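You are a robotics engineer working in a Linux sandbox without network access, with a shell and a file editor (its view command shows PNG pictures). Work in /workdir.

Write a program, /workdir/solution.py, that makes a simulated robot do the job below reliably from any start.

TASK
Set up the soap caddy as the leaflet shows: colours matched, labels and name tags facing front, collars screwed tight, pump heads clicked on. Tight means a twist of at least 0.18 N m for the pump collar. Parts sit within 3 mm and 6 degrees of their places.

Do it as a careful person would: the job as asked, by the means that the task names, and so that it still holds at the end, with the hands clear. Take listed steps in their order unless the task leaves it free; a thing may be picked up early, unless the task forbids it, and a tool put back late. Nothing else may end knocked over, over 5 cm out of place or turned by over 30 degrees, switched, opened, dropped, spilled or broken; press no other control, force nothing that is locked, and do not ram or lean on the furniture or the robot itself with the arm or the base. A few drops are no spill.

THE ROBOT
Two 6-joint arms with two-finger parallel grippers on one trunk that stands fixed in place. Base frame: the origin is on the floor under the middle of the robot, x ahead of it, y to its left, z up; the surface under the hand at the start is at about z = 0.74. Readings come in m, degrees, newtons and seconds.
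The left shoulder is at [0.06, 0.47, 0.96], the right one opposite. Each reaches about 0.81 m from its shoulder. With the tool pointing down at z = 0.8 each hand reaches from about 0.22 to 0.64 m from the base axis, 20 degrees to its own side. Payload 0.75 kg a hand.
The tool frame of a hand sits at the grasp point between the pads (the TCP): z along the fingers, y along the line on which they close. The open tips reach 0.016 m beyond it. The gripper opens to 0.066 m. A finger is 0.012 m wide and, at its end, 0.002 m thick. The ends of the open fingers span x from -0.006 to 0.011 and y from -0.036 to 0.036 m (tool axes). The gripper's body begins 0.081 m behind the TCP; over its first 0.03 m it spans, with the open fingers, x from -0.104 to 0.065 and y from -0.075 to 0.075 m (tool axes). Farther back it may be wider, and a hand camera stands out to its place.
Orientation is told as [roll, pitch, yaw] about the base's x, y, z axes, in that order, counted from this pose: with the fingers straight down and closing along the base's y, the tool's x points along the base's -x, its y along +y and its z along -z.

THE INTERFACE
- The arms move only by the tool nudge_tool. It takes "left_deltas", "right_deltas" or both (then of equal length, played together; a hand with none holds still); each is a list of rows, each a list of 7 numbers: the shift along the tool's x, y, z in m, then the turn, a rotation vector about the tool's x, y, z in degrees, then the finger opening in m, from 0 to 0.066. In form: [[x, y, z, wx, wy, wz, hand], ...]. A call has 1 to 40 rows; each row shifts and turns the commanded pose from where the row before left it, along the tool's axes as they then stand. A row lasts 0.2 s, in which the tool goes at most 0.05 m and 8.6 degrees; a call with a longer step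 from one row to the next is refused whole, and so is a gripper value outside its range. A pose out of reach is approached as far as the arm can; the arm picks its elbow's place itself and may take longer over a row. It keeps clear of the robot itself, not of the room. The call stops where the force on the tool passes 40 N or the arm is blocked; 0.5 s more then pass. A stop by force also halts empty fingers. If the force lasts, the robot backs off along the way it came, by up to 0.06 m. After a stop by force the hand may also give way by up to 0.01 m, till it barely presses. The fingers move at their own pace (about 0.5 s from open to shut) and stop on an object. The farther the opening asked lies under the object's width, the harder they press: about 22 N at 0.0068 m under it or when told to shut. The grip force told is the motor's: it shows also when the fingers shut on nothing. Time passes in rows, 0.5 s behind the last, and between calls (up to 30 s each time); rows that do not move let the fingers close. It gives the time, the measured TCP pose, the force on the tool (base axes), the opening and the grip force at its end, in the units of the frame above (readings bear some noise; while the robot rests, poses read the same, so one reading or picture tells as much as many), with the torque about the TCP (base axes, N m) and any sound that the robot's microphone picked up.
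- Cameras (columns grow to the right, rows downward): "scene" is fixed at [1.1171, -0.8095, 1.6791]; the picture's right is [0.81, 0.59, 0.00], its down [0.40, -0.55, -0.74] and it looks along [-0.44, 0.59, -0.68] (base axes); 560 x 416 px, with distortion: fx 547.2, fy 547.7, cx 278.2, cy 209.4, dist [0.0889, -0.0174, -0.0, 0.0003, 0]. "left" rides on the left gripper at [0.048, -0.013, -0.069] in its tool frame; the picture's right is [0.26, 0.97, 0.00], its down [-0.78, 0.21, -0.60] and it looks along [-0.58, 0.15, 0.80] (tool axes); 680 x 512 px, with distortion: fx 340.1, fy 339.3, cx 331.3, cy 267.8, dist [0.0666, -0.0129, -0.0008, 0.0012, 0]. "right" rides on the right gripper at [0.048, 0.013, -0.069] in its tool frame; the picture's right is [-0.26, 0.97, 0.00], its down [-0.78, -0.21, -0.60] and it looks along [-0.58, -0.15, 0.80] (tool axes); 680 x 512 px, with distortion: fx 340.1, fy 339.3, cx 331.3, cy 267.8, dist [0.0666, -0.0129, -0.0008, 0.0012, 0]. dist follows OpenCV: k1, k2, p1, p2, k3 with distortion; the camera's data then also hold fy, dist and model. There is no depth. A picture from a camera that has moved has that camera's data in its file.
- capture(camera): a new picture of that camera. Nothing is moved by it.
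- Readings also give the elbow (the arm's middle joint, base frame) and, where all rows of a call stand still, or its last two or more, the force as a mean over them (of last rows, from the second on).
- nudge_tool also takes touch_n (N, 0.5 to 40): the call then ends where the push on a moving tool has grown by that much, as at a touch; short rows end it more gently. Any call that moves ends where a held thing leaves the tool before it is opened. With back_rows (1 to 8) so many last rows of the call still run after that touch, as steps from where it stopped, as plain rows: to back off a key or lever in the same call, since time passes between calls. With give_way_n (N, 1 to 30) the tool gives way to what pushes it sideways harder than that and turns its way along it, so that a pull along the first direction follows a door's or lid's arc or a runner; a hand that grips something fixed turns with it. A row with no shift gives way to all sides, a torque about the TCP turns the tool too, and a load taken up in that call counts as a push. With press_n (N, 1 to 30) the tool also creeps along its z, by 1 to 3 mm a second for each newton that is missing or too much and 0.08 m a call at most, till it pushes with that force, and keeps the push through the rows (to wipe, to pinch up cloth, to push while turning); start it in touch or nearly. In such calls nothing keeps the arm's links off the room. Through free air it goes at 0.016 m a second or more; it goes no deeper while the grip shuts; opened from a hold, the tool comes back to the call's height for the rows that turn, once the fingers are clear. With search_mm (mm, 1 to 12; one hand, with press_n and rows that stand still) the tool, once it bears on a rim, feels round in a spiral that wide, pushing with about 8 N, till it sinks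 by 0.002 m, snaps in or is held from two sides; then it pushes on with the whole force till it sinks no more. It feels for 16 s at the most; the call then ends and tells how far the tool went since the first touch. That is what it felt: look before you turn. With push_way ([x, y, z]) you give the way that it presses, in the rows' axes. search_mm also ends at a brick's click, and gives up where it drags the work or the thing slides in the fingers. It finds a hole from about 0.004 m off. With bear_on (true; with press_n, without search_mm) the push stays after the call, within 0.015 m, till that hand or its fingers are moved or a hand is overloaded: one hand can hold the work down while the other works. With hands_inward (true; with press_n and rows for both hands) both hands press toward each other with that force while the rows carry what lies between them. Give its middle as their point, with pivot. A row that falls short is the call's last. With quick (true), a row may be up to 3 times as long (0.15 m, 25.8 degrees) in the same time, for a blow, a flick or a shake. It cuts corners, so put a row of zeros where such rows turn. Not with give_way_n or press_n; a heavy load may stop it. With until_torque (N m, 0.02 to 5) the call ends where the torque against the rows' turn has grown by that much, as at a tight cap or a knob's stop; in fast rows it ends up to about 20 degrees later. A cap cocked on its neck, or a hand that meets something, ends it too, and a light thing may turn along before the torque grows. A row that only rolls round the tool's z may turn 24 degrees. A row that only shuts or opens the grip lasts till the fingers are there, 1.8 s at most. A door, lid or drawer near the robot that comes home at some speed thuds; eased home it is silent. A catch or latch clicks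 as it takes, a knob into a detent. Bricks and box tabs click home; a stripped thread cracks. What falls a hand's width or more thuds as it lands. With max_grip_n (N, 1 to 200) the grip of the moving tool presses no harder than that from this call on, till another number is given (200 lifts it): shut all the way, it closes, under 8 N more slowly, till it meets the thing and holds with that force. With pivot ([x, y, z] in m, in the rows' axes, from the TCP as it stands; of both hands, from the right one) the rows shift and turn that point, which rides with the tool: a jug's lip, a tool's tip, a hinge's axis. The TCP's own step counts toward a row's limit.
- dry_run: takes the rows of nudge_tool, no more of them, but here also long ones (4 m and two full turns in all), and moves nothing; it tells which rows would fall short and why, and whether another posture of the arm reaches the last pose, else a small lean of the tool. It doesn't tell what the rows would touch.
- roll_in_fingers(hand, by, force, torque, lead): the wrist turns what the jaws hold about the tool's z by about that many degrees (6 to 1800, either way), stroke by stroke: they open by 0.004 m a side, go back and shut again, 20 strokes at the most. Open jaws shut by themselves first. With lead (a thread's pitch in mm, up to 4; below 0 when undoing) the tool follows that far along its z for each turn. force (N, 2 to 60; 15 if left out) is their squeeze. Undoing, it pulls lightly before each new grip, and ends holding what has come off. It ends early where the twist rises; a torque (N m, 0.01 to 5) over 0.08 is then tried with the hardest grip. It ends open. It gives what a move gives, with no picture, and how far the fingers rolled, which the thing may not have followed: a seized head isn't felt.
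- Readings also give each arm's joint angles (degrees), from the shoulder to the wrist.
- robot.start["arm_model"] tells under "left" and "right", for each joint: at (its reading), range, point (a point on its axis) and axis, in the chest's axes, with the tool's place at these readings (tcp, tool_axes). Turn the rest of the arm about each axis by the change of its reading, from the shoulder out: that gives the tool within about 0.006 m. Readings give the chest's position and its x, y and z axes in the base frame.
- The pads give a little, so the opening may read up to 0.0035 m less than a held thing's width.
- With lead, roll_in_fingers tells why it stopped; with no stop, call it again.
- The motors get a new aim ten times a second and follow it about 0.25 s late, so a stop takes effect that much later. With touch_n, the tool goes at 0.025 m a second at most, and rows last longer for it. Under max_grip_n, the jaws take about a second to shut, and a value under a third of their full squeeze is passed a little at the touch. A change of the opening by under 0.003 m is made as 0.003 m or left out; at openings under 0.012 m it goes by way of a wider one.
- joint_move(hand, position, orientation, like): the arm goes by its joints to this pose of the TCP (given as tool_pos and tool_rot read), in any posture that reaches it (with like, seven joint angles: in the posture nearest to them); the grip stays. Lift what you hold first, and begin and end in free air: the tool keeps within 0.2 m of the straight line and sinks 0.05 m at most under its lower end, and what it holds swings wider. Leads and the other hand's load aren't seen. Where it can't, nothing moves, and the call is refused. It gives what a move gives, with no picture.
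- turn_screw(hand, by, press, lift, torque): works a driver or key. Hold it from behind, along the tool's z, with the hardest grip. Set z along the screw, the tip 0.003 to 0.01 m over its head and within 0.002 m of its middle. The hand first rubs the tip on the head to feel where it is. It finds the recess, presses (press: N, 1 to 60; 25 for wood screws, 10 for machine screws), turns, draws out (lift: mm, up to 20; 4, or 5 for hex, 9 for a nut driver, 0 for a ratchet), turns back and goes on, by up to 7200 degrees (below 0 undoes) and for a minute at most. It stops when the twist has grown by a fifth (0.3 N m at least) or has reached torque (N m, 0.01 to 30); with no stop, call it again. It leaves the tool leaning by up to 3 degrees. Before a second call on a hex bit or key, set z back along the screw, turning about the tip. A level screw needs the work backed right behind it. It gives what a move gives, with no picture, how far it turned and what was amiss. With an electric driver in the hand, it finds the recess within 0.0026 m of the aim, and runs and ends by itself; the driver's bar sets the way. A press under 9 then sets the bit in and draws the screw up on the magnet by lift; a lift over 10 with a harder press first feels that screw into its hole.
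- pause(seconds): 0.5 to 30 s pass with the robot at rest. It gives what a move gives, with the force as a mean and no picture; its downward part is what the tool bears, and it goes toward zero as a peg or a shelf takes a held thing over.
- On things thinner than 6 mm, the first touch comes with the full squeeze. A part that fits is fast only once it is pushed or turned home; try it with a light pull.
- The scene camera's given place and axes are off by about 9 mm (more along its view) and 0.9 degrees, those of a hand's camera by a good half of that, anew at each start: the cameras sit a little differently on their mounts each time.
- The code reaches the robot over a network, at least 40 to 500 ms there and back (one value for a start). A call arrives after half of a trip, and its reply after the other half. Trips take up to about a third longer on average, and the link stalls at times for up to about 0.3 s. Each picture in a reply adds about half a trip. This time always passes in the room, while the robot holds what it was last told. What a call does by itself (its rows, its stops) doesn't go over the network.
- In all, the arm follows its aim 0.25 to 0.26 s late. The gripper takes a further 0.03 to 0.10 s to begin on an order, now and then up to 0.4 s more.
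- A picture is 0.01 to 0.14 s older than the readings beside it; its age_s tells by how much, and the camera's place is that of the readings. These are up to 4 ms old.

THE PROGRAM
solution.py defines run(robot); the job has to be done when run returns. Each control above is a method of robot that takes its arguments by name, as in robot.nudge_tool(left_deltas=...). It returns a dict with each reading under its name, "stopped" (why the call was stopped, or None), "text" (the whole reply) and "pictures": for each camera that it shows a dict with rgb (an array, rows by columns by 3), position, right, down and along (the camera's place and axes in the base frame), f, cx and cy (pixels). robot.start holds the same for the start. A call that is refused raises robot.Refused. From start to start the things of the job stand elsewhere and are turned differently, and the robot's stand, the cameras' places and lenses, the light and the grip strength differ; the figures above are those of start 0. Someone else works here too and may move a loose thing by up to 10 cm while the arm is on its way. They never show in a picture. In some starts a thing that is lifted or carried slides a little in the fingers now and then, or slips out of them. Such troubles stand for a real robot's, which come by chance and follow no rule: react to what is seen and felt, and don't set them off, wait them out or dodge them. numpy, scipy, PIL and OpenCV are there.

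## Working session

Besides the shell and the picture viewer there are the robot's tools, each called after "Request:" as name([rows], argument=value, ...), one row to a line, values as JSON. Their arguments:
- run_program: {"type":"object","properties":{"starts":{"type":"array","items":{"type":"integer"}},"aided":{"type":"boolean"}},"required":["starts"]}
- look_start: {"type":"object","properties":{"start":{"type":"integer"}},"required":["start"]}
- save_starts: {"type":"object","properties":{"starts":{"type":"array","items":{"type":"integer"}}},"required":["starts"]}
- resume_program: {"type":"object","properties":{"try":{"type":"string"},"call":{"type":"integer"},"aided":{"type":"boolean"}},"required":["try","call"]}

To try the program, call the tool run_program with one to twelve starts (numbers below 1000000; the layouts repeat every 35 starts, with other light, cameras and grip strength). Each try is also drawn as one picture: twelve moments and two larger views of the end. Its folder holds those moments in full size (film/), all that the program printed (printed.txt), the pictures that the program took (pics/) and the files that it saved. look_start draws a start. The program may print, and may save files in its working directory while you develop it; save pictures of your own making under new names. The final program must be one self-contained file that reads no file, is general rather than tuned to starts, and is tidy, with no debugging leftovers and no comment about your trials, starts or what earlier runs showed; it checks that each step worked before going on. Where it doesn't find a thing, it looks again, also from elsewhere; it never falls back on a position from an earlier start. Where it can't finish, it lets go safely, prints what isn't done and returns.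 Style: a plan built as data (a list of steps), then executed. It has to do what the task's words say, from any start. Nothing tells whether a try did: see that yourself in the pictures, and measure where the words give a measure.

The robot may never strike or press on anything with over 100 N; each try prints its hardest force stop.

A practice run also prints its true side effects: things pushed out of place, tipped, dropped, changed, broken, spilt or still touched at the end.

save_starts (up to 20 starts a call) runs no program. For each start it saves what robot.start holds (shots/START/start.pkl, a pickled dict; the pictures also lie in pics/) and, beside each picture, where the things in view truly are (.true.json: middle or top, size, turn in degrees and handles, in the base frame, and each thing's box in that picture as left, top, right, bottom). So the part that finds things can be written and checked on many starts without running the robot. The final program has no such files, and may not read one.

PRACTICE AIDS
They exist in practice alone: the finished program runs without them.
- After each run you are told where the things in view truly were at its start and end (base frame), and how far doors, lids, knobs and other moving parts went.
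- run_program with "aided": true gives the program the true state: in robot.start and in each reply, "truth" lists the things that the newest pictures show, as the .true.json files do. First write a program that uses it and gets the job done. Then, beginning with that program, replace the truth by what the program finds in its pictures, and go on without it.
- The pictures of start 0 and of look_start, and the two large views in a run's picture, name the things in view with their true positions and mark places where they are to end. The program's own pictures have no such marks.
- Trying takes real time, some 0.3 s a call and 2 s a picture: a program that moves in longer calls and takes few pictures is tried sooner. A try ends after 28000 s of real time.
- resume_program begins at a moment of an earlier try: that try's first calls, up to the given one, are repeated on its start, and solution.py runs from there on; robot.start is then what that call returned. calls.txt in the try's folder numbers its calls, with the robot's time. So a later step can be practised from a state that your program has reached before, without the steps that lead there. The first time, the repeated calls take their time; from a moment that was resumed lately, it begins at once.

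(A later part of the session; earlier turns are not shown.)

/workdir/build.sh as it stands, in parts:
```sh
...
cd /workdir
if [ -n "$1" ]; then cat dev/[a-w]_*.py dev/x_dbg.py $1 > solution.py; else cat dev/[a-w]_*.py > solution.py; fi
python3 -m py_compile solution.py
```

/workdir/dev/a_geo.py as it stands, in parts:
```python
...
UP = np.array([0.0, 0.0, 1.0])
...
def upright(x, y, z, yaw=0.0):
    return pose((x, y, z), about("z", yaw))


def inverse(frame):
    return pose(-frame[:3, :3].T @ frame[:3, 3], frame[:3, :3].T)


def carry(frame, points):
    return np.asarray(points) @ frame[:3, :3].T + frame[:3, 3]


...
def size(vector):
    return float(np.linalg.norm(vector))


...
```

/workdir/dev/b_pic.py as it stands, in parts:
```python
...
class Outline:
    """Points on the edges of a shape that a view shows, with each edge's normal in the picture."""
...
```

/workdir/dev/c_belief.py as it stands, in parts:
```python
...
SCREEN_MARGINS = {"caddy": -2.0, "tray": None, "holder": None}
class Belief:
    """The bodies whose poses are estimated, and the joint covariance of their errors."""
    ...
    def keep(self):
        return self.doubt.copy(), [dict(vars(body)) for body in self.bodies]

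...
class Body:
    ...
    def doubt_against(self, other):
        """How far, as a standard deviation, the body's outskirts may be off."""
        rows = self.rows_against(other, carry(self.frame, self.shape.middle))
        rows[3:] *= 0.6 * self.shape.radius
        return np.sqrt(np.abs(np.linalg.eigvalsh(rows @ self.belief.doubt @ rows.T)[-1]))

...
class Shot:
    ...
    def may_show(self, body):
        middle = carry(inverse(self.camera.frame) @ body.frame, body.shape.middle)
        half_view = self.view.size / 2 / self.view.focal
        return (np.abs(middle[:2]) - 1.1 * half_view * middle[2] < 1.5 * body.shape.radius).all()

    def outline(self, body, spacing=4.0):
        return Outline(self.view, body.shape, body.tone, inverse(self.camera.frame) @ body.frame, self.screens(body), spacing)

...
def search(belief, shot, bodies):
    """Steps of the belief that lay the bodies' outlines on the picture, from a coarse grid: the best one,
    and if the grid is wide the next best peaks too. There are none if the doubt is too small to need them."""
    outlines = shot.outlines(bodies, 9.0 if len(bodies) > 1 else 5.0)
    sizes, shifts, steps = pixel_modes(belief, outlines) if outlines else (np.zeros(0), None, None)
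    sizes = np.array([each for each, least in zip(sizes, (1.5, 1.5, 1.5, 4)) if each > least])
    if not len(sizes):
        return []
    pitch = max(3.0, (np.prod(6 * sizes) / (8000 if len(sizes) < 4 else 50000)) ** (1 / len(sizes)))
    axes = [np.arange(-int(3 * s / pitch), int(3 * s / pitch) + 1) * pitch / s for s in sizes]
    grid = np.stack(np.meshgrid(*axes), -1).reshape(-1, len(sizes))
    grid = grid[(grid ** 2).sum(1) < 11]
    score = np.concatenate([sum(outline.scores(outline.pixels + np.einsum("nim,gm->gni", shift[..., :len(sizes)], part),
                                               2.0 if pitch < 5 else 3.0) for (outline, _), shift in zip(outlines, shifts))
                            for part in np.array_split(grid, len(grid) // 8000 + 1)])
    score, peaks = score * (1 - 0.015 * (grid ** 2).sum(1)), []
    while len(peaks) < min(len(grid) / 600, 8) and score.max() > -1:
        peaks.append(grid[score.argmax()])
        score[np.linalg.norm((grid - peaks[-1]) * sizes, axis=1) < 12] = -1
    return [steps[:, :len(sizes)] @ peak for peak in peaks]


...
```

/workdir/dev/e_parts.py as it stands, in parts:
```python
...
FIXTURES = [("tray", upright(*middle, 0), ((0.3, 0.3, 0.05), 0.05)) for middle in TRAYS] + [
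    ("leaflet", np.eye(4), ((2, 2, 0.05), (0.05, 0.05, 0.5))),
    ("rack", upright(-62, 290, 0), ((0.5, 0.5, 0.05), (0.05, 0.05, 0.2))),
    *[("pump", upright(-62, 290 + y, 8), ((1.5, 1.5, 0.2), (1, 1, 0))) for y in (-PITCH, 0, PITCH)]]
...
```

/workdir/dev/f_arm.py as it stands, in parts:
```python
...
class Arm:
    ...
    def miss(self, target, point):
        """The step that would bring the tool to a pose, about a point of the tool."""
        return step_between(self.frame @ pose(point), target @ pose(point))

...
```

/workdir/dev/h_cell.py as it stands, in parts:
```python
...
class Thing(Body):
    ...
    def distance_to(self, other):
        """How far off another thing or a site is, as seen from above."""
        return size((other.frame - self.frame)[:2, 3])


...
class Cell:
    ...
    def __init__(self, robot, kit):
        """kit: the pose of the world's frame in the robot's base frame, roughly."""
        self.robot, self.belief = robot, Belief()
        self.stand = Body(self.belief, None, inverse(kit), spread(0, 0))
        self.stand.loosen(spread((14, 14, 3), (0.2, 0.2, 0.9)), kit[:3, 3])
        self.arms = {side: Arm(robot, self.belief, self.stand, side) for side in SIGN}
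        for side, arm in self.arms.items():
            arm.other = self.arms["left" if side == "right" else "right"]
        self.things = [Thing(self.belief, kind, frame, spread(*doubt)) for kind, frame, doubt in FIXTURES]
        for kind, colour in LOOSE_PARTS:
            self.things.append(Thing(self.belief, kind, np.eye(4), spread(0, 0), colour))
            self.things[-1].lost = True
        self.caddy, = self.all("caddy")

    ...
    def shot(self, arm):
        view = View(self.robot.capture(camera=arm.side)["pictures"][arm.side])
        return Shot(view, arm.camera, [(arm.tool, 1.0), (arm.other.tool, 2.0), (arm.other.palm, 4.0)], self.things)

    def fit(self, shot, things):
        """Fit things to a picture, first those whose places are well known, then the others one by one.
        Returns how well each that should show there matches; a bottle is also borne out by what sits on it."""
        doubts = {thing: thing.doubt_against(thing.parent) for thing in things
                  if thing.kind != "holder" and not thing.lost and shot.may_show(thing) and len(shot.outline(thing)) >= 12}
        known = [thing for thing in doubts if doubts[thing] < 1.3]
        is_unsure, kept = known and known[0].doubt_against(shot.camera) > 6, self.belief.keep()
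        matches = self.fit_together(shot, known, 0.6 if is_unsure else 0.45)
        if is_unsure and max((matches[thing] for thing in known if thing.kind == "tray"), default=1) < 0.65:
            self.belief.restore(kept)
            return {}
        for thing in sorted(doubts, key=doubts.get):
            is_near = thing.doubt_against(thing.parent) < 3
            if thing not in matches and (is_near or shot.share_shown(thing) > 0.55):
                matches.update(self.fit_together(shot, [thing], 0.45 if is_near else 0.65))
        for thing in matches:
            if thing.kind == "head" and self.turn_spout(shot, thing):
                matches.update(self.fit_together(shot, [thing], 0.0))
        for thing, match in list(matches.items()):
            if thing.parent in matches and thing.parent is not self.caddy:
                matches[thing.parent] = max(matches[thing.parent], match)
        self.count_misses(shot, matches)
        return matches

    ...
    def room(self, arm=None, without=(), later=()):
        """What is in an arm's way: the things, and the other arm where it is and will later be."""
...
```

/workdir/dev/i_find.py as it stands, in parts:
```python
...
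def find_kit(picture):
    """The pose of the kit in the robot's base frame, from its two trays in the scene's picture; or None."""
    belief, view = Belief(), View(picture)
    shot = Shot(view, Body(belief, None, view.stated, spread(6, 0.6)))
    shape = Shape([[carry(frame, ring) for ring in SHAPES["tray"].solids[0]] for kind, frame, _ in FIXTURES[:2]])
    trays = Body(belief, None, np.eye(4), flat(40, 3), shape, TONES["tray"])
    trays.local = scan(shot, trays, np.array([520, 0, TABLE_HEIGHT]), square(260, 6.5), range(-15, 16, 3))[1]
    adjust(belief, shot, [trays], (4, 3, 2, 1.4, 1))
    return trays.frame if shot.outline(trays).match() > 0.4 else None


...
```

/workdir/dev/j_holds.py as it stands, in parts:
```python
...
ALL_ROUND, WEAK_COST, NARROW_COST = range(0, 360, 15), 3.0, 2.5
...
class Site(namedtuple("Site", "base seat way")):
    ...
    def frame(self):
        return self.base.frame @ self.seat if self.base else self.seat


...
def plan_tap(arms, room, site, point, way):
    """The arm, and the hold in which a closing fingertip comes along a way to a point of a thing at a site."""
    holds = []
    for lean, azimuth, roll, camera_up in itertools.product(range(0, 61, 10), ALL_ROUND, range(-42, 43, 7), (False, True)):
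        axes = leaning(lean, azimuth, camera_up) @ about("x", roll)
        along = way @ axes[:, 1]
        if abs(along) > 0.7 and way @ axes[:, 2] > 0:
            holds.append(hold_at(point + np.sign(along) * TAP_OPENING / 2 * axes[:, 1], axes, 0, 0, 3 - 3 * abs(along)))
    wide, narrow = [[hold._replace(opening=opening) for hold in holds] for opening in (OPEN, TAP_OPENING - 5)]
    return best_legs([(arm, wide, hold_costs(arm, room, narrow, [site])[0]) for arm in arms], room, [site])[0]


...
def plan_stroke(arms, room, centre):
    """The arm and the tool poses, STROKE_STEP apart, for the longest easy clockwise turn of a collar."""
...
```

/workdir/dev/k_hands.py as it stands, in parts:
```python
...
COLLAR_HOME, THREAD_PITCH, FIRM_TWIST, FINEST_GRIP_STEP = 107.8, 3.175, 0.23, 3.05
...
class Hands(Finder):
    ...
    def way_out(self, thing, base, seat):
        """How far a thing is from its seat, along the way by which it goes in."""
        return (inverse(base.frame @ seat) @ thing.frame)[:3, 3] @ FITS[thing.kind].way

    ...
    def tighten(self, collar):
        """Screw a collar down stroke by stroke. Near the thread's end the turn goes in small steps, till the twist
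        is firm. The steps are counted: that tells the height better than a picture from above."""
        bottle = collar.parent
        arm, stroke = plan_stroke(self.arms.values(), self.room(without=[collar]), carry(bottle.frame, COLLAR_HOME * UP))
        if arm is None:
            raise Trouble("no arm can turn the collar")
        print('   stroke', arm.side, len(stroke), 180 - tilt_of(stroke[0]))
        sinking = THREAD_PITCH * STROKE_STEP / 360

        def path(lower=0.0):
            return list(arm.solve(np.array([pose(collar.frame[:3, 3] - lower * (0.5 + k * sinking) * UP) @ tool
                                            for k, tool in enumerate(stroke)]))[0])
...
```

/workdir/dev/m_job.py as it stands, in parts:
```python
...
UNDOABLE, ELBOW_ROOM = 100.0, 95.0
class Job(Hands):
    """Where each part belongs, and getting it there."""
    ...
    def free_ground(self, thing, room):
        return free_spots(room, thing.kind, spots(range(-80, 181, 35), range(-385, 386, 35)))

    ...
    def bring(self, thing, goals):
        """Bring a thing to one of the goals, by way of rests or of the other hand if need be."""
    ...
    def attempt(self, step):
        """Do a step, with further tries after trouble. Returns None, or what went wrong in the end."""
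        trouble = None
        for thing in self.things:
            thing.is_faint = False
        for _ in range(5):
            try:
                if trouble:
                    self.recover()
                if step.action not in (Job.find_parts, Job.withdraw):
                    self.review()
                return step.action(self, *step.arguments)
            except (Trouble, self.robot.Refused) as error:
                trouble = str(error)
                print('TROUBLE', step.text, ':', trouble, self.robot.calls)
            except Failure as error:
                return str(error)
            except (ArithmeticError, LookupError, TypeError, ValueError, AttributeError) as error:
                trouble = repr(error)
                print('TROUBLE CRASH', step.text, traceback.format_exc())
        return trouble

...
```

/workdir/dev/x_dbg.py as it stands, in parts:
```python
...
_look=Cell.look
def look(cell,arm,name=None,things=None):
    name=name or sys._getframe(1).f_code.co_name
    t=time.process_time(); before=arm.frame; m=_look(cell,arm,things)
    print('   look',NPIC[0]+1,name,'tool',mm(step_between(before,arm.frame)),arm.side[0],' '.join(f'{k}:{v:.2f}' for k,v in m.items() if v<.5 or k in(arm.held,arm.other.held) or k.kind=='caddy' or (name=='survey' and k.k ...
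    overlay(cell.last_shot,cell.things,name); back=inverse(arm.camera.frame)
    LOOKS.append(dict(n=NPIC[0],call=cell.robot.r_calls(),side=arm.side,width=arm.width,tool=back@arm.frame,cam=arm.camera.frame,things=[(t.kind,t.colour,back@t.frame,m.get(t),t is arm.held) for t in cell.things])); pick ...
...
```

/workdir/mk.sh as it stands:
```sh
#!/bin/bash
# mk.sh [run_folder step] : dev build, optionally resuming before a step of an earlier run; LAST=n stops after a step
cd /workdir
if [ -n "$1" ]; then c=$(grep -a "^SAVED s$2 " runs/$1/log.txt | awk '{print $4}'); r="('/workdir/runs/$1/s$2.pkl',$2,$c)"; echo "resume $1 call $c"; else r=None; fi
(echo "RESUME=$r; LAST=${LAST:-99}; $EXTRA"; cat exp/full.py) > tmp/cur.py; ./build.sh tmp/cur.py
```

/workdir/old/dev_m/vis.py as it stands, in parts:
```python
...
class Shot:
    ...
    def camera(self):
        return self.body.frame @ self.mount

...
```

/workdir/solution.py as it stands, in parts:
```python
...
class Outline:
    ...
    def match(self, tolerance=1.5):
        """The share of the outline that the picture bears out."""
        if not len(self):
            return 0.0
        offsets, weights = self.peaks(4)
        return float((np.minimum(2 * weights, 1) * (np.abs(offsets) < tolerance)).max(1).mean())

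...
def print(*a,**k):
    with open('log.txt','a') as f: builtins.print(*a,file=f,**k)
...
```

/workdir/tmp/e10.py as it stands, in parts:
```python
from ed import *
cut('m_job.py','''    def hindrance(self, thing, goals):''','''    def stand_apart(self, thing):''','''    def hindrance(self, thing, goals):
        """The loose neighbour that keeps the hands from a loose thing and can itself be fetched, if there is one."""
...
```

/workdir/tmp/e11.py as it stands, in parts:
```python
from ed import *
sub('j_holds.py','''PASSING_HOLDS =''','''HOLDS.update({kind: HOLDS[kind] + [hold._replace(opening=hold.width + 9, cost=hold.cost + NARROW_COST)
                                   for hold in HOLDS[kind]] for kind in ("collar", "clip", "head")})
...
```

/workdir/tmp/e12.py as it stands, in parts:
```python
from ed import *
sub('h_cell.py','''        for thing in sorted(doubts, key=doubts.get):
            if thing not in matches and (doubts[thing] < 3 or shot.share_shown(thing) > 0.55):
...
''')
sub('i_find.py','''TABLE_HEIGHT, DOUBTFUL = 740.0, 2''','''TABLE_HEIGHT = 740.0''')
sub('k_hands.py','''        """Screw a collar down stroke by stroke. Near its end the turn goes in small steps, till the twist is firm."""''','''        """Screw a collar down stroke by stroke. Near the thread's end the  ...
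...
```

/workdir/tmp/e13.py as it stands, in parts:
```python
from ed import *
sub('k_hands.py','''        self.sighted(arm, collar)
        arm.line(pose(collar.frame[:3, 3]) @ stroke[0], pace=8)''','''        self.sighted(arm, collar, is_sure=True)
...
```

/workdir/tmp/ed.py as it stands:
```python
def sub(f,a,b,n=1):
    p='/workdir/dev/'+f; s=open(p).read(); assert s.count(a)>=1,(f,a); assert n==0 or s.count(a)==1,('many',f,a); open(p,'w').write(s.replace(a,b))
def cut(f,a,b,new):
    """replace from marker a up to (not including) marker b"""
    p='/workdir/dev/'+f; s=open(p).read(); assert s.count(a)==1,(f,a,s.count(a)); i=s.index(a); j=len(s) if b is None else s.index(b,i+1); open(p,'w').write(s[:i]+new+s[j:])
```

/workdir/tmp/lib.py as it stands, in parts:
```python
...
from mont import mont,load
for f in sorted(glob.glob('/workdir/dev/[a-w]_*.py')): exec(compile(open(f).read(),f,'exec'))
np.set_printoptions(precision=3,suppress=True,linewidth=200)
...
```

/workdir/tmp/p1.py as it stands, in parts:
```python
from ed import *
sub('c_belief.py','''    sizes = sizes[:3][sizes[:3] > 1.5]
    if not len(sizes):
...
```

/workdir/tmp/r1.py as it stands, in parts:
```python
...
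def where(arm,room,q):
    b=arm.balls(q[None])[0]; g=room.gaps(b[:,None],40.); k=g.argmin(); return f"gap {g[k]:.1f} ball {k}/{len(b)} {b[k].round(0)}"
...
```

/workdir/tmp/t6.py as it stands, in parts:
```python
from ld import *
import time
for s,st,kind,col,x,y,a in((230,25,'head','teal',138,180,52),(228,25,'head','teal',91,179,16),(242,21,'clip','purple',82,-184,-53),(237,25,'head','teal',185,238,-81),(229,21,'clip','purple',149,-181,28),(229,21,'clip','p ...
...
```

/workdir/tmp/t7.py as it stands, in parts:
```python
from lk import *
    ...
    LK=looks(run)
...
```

```bash
cd /workdir && cat > fin.py <<'EOF'
import glob,re,ast,sys,collections
src=''.join(open(f).read() for f in sorted(glob.glob('/workdir/dev/[a-w]_*.py')))
out=[]
for l in src.split('\n'):
    s=l.strip()
    if s.startswith(('print(','dbg_')) or re.match(r"if .*: print\(",s): continue
    l=re.sub(r'; print\(.*$','',l)
    out.append(re.sub(r'\bsay\(','print(',l))
src='\n'.join(out); dest=sys.argv[1] if len(sys.argv)>1 else '/workdir/solution.py'
open(dest,'w').write(src)
tree=ast.parse(src)
import builtins
loads=collections.Counter(); stores=collections.Counter()
for n in ast.walk(tree):
    if isinstance(n,ast.Name): (loads if isinstance(n.ctx,ast.Load) else stores)[n.id]+=1
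    elif isinstance(n,ast.Attribute): (loads if isinstance(n.ctx,ast.Load) else stores)[n.attr]+=1
    elif isinstance(n,(ast.FunctionDef,ast.ClassDef)): stores[n.name]+=1
    elif isinstance(n,ast.arg): stores[n.arg]+=1
    elif isinstance(n,ast.alias): stores[n.asname or n.name]+=1
    elif isinstance(n,ast.ExceptHandler) and n.name: stores[n.name]+=1
print('never read:',[k for k in stores if not loads[k] and not k.startswith('_')])
print('undefined:',{n.id for n in ast.walk(tree) if isinstance(n,ast.Name) and n.id not in stores and not hasattr(builtins,n.id)})
for f in ast.walk(tree):
    if isinstance(f,ast.FunctionDef):
        L={n.id for n in ast.walk(f) if isinstance(n,ast.Name) and isinstance(n.ctx,ast.Load)}
        S={n.id for n in ast.walk(f) if isinstance(n,ast.Name) and isinstance(n.ctx,ast.Store)}|{a.arg for a in f.args.args}
        u=S-L-{'_','self'}
        if u: print('unused in',f.name,u)
print(len(out),'lines; long:',[i+1 for i,l in enumerate(out) if len(l)>125])
EOF
cd tmp && cat > e14.py <<'EOF'
from ed import *
sub('m_job.py','''            except (ArithmeticError, LookupError, TypeError, ValueError, AttributeError) as error:
''','''            except Exception as error:  # whatever else goes wrong, the hands still have to let go safely
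''')
EOF
python3 e14.py; cd ..; python3 fin.py tmp/final.py; grep -n "things=None\|self.look(.*,.*)" tmp/final.py; ./mk.sh
```

```text
never read: []
undefined: set()
unused in find_kit {'kind'}
2491 lines; long: [459, 1885, 2050]
1280:    def look(self, arm, things=None):
1415:                if self.look(arm).get(thing, 0) > (0.45 if thing.parent else 0.6):
1810:        if self.look(arm).get(thing, 0) < (0.3 if is_sure or thing.is_faint else 0.5):
```

```bash
cd /workdir/tmp && cat > e15.py <<'EOF'
from ed import *
sub('h_cell.py','''    def look(self, arm, things=None):
        self.last_shot = self.shot(arm)
        return self.fit(self.last_shot, self.things if things is None else things)''','''    def look(self, arm):
        """Take a picture with an arm's camera and fit the things to it. Returns their matches."""
        self.last_shot = self.shot(arm)
        return self.fit(self.last_shot, self.things)''')
sub('h_cell.py','''        self.robot, self.belief = robot, Belief()''','''        self.robot, self.belief, self.last_shot = robot, Belief(), None''')
sub('x_dbg.py','m=_look(cell,arm,things)','m=_look(cell,arm)')
sub('i_find.py','for kind, frame, _ in FIXTURES[:2]','for _, frame, _ in FIXTURES[:2]')
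EOF
python3 e15.py; cd ..; python3 fin.py tmp/final.py; awk 'length>120{print NR": "length": "$0}' tmp/final.py
```

```text
never read: []
undefined: set()
2492 lines; long: [459, 1886, 2051]
449: 122:         others = [*self.hands, *[(thing, SCREEN_MARGINS.get(thing.kind, 0.4)) for thing in self.things if not thing.lost]]
459: 126:         return Outline(self.view, body.shape, body.tone, inverse(self.camera.frame) @ body.frame, self.screens(body), spacing)
503: 123:                                                2.0 if pitch < 5 else 3.0) for (outline, _), shift in zip(outlines, shifts))
1223: 123:                   if thing.kind != "holder" and not thing.lost and shot.may_show(thing) and len(shot.outline(thing)) >= 12}
1329: 122:         room, screens = self.room(arm, later=later), self.room(arm, [thing for thing in self.things if thing.lost], later)
1660: 123:     for lean, azimuth, roll, camera_up in itertools.product(range(0, 61, 10), ALL_ROUND, range(-42, 43, 7), (False, True)):
1776: 122:                 slack = next(np.where(walls > 0, high, low) * abs(walls) for hold, low, high in holds if hold is leg.hold)
1886: 126:             fits.append((np.mean([outline.match() for outline in outlines] or 0) - 0.01 * (shift + slid), self.belief.keep()))
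2051: 127:                 if thing.is_fast or max(self.way_out(thing, base, seat), (thing.frame - base.frame @ seat)[2, 3]) < fit.enough:
2125: 121:         arm, stroke = plan_stroke(self.arms.values(), self.room(without=[collar]), carry(bottle.frame, COLLAR_HOME * UP))
2188: 121: CADDY_SPOTS = [upright(x, y, 0) for x, ys in ((-43, (-37, -18, 0, 18, 37)), (-15, (-30, 0, 30)), (15, (0,))) for y in ys]
2228: 124:         """How best to go on bringing a thing to a goal, from where it stands or is held. A tag may go from hand to hand."""
2314: 122:             if size(miss[:2]) + 100 * abs(miss[5]) < 4 or (abs(np.degrees(miss[5])) < 3 and cost < 1.15 * min(costs) + 2):
2333: 122:         self.bring(thing, [site for site in self.free_ground(thing, self.room(without=[thing])) if site.frame[0, 0] > 0.99
2473: 121:     *steps_for("collar", ("put a collar on the {} bottle", Job.put), ("screw the {} bottle's collar tight", Job.fasten)),
```

```bash
cd /workdir/tmp && cat > e16.py <<'EOF'
from ed import *
sub('c_belief.py','''        others = [*self.hands, *[(thing, SCREEN_MARGINS.get(thing.kind, 0.4)) for thing in self.things if not thing.lost]]
        return [(other.shape, back @ other.frame, margin) for other, margin in others
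''','''        things = [(thing, SCREEN_MARGINS.get(thing.kind, 0.4)) for thing in self.things if not thing.lost]
        return [(other.shape, back @ other.frame, margin) for other, margin in [*self.hands, *things]
''')
sub('c_belief.py','''        return Outline(self.view, body.shape, body.tone, inverse(self.camera.frame) @ body.frame, self.screens(body), spacing)''','''        frame = inverse(self.camera.frame) @ body.frame
        return Outline(self.view, body.shape, body.tone, frame, self.screens(body), spacing)''')
cut('c_belief.py','''    score = np.concatenate([sum(outline.scores(''','''    score, peaks = score *''','''
    def scores(points):
        return sum(outline.scores(outline.pixels + np.einsum("nim,gm->gni", shift[..., :len(sizes)], points),
                                  2.0 if pitch < 5 else 3.0) for (outline, _), shift in zip(outlines, shifts))

    score = np.concatenate([scores(part) for part in np.array_split(grid, len(grid) // 8000 + 1)])
''')
sub('h_cell.py','''        doubts = {thing: thing.doubt_against(thing.parent) for thing in things
                  if thing.kind != "holder" and not thing.lost and shot.may_show(thing) and len(shot.outline(thing)) >= 12}''','''        doubts = {thing: thing.doubt_against(thing.parent) for thing in things if thing.kind != "holder"
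                  and not thing.lost and shot.may_show(thing) and len(shot.outline(thing)) >= 12}''')
sub('h_cell.py','''        room, screens = self.room(arm, later=later), self.room(arm, [thing for thing in self.things if thing.lost], later)''','''        room = self.room(arm, later=later)
        screens = self.room(arm, [thing for thing in self.things if thing.lost], later)''')
sub('j_holds.py','''    holds = []
    for lean, azimuth, roll, camera_up in itertools.product(range(0, 61, 10), ALL_ROUND, range(-42, 43, 7), (False, True)):''','''    holds, leans, rolls = [], range(0, 61, 10), range(-42, 43, 7)
    for lean, azimuth, roll, camera_up in itertools.product(leans, ALL_ROUND, rolls, (False, True)):''')
sub('j_holds.py','''                slack = next(np.where(walls > 0, high, low) * abs(walls) for hold, low, high in holds if hold is leg.hold)
''','''                low, high = next(slacks for hold, *slacks in holds if hold is leg.hold)
                slack = np.where(walls > 0, high, low) * abs(walls)
''')
sub('k_hands.py','''            fits.append((np.mean([outline.match() for outline in outlines] or 0) - 0.01 * (shift + slid), self.belief.keep()))''','''            match = np.mean([outline.match() for outline in outlines] or 0)
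            fits.append((match - 0.01 * (shift + slid), self.belief.keep()))''')
sub('k_hands.py','''                if thing.is_fast or max(self.way_out(thing, base, seat), (thing.frame - base.frame @ seat)[2, 3]) < fit.enough:''','''                above = (thing.frame - base.frame @ seat)[2, 3]
                if thing.is_fast or max(self.way_out(thing, base, seat), above) < fit.enough:''')
sub('k_hands.py','''        bottle = collar.parent
        arm, stroke = plan_stroke(self.arms.values(), self.room(without=[collar]), carry(bottle.frame, COLLAR_HOME * UP))''','''        bottle, room = collar.parent, self.room(without=[collar])
        arm, stroke = plan_stroke(self.arms.values(), room, carry(bottle.frame, COLLAR_HOME * UP))''')
sub('m_job.py','''CADDY_SPOTS = [upright(x, y, 0) for x, ys in ((-43, (-37, -18, 0, 18, 37)), (-15, (-30, 0, 30)), (15, (0,))) for y in ys]''','''CADDY_SPOTS = [upright(x, y, 0) for x, ys in ((-43, (-37, -18, 0, 18, 37)), (-15, (-30, 0, 30)), (15, (0,)))
               for y in ys]''')
sub('m_job.py','''        """How best to go on bringing a thing to a goal, from where it stands or is held. A tag may go from hand to hand."""''','''        """How best to go on bringing a thing to a goal, from where it stands or is held.
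        A tag may go from hand to hand."""''')
sub('m_job.py','''            if size(miss[:2]) + 100 * abs(miss[5]) < 4 or (abs(np.degrees(miss[5])) < 3 and cost < 1.15 * min(costs) + 2):''','''            will_do = abs(np.degrees(miss[5])) < 3 and cost < 1.15 * min(costs) + 2
            if will_do or size(miss[:2]) + 100 * abs(miss[5]) < 4:''')
sub('m_job.py','''        self.bring(thing, [site for site in self.free_ground(thing, self.room(without=[thing])) if site.frame[0, 0] > 0.99
                           and min(other.distance_to(site) for other in others) > ELBOW_ROOM])''','''        sites = [site for site in self.free_ground(thing, self.room(without=[thing])) if site.frame[0, 0] > 0.99]
        self.bring(thing, [site for site in sites if min(other.distance_to(site) for other in others) > ELBOW_ROOM])''')
sub('m_job.py','''("put a collar on the {} bottle", Job.put), ("screw''','''("put a collar on the {} bottle", Job.put),
               ("screw''')
EOF
python3 e16.py; cd ..; python3 fin.py tmp/final.py; awk 'length>120{print NR": "length": "$0}' tmp/final.py; sed -n '/^def search/,/^def adjust/p' tmp/final.py;  sed -n '/    def tighten/,/    def drag/p' tmp/final.py; ./mk.sh; cd tmp; python3 t7.py | head -3; python3 t6.py | head -3; rm -rf ../dev_bak10; cp -r ../dev ../dev_bak10
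```

```text
never read: []
undefined: set()
2504 lines; long: []
def search(belief, shot, bodies):
    """Steps of the belief that lay the bodies' outlines on the picture, from a coarse grid: the best one,
    and if the grid is wide the next best peaks too. There are none if the doubt is too small to need them."""
    outlines = shot.outlines(bodies, 9.0 if len(bodies) > 1 else 5.0)
    sizes, shifts, steps = pixel_modes(belief, outlines) if outlines else (np.zeros(0), None, None)
    sizes = np.array([each for each, least in zip(sizes, (1.5, 1.5, 1.5, 4)) if each > least])
    if not len(sizes):
        return []
    pitch = max(3.0, (np.prod(6 * sizes) / (8000 if len(sizes) < 4 else 50000)) ** (1 / len(sizes)))
    axes = [np.arange(-int(3 * s / pitch), int(3 * s / pitch) + 1) * pitch / s for s in sizes]
    grid = np.stack(np.meshgrid(*axes), -1).reshape(-1, len(sizes))
    grid = grid[(grid ** 2).sum(1) < 11]

    def scores(points):
        return sum(outline.scores(outline.pixels + np.einsum("nim,gm->gni", shift[..., :len(sizes)], points),
                                  2.0 if pitch < 5 else 3.0) for (outline, _), shift in zip(outlines, shifts))

    score = np.concatenate([scores(part) for part in np.array_split(grid, len(grid) // 8000 + 1)])
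    score, peaks = score * (1 - 0.015 * (grid ** 2).sum(1)), []
    while len(peaks) < min(len(grid) / 600, 8) and score.max() > -1:
        peaks.append(grid[score.argmax()])
        score[np.linalg.norm((grid - peaks[-1]) * sizes, axis=1) < 12] = -1
    return [steps[:, :len(sizes)] @ peak for peak in peaks]


def adjust(belief, shot, bodies, widths, start=None):
    def tighten(self, collar):
        """Screw a collar down stroke by stroke. Near the thread's end the turn goes in small steps, till the twist
        is firm. The steps are counted: that tells the height better than a picture from above."""
        bottle, room = collar.parent, self.room(without=[collar])
        arm, stroke = plan_stroke(self.arms.values(), room, carry(bottle.frame, COLLAR_HOME * UP))
        if arm is None:
            raise Trouble("no arm can turn the collar")
        sinking = THREAD_PITCH * STROKE_STEP / 360

        def path(lower=0.0):
            return list(arm.solve(np.array([pose(collar.frame[:3, 3] - lower * (0.5 + k * sinking) * UP) @ tool
                                            for k, tool in enumerate(stroke)]))[0])

        arm.opening = STROKE_OPENING
        self.travel(arm, arm.solve(pose(collar.frame[:3, 3] + HOVER * UP) @ stroke[0])[0], later=path())
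        self.sighted(arm, collar, is_sure=True)
        arm.line(pose(collar.frame[:3, 3]) @ stroke[0], pace=8)
        top = FITS["collar"].seat[2]
        height = max(top - collar.steps_turned * sinking, min(collar.local[2, 3], top) - 2.5, COLLAR_HOME)
        idle, steps_left, is_tight = [], (height - COLLAR_HOME) / sinking, False
        while not is_tight and steps_left > -60:
            self.sighted(arm, bottle)
            turn, done = path(lower=1.0), 0
            arm.grip(0)
            while abs(arm.width + 1 - HOLDS["collar"][0].width) < 2.5 and done < len(turn) - 1 and not is_tight:
                count = int(np.clip(steps_left - 7, 1, len(turn) - 1 - done))
                done, steps_left, collar.steps_turned = done + count, steps_left - count, collar.steps_turned + count
                collar.local[2, 3] = COLLAR_HOME + max(steps_left, 0) * sinking
                arm.follow(turn[done - count + 1:done + 1], free=False, start=turn[done - count])
                is_tight = arm.twist() > FIRM_TWIST + np.clip(np.median(idle or [0.1]), 0.02, 0.1)
                idle.append(arm.twist())
            arm.relax()
            arm.grip(STROKE_OPENING)
            if not done:
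                break
            if not is_tight:
                arm.follow(path()[done::-1])
        arm.line(raised(arm.frame, HOVER), pace=10)
        collar.loosen(spread((0.1, 0.1, 2), 0))
        self.caddy.loosen(flat(0.3, 0.3))
        self.sighted(arm, collar, is_sure=True)
        if not is_tight or collar.local[2, 3] > COLLAR_HOME + 3:
            raise Trouble("the collar is not tight")
        collar.is_fast = True

    def drag(self, target):
302 239 missed 2 0.18 | 0.19 [ 3.9  4.7 -3.7] share 0.21 4s | 0.82 [ 8.6  1.9 -7.6] share 0.22 5s
302 240 missed 2 0.14 | 0.77 [ 8.3  2.5 -7.4] share 0.20 2s | 0.77 [ 8.3  2.5 -7.4] share 0.20 3s
302 241 missed 2 0.20 | 0.81 [ 8.4  2.6 -7.5] share 0.37 1s | 0.81 [ 8.5  2.7 -7.5] share 0.37 2s
230 head l30d:7.8 9.0 [ -54. -106.  145.] 0.2
228 head l36d:6.2 9.0 [-53. -42. 145.] 0.3
242 clip r36u:17.1 9.0 [ -10. -315.    4.] 2.8Traceback (most recent call last):
  File "/workdir/tmp/t7.py", line 13, in <module>
    print(run[-3:],' | '.join(out),flush=True)
    ~~~~~^^^^^^^^^^^^^^^^^^^^^^^^^^^^^^^^^^^^^
BrokenPipeError: [Errno 32] Broken pipe
Exception ignored on flushing sys.stdout:
BrokenPipeError: [Errno 32] Broken pipe
```

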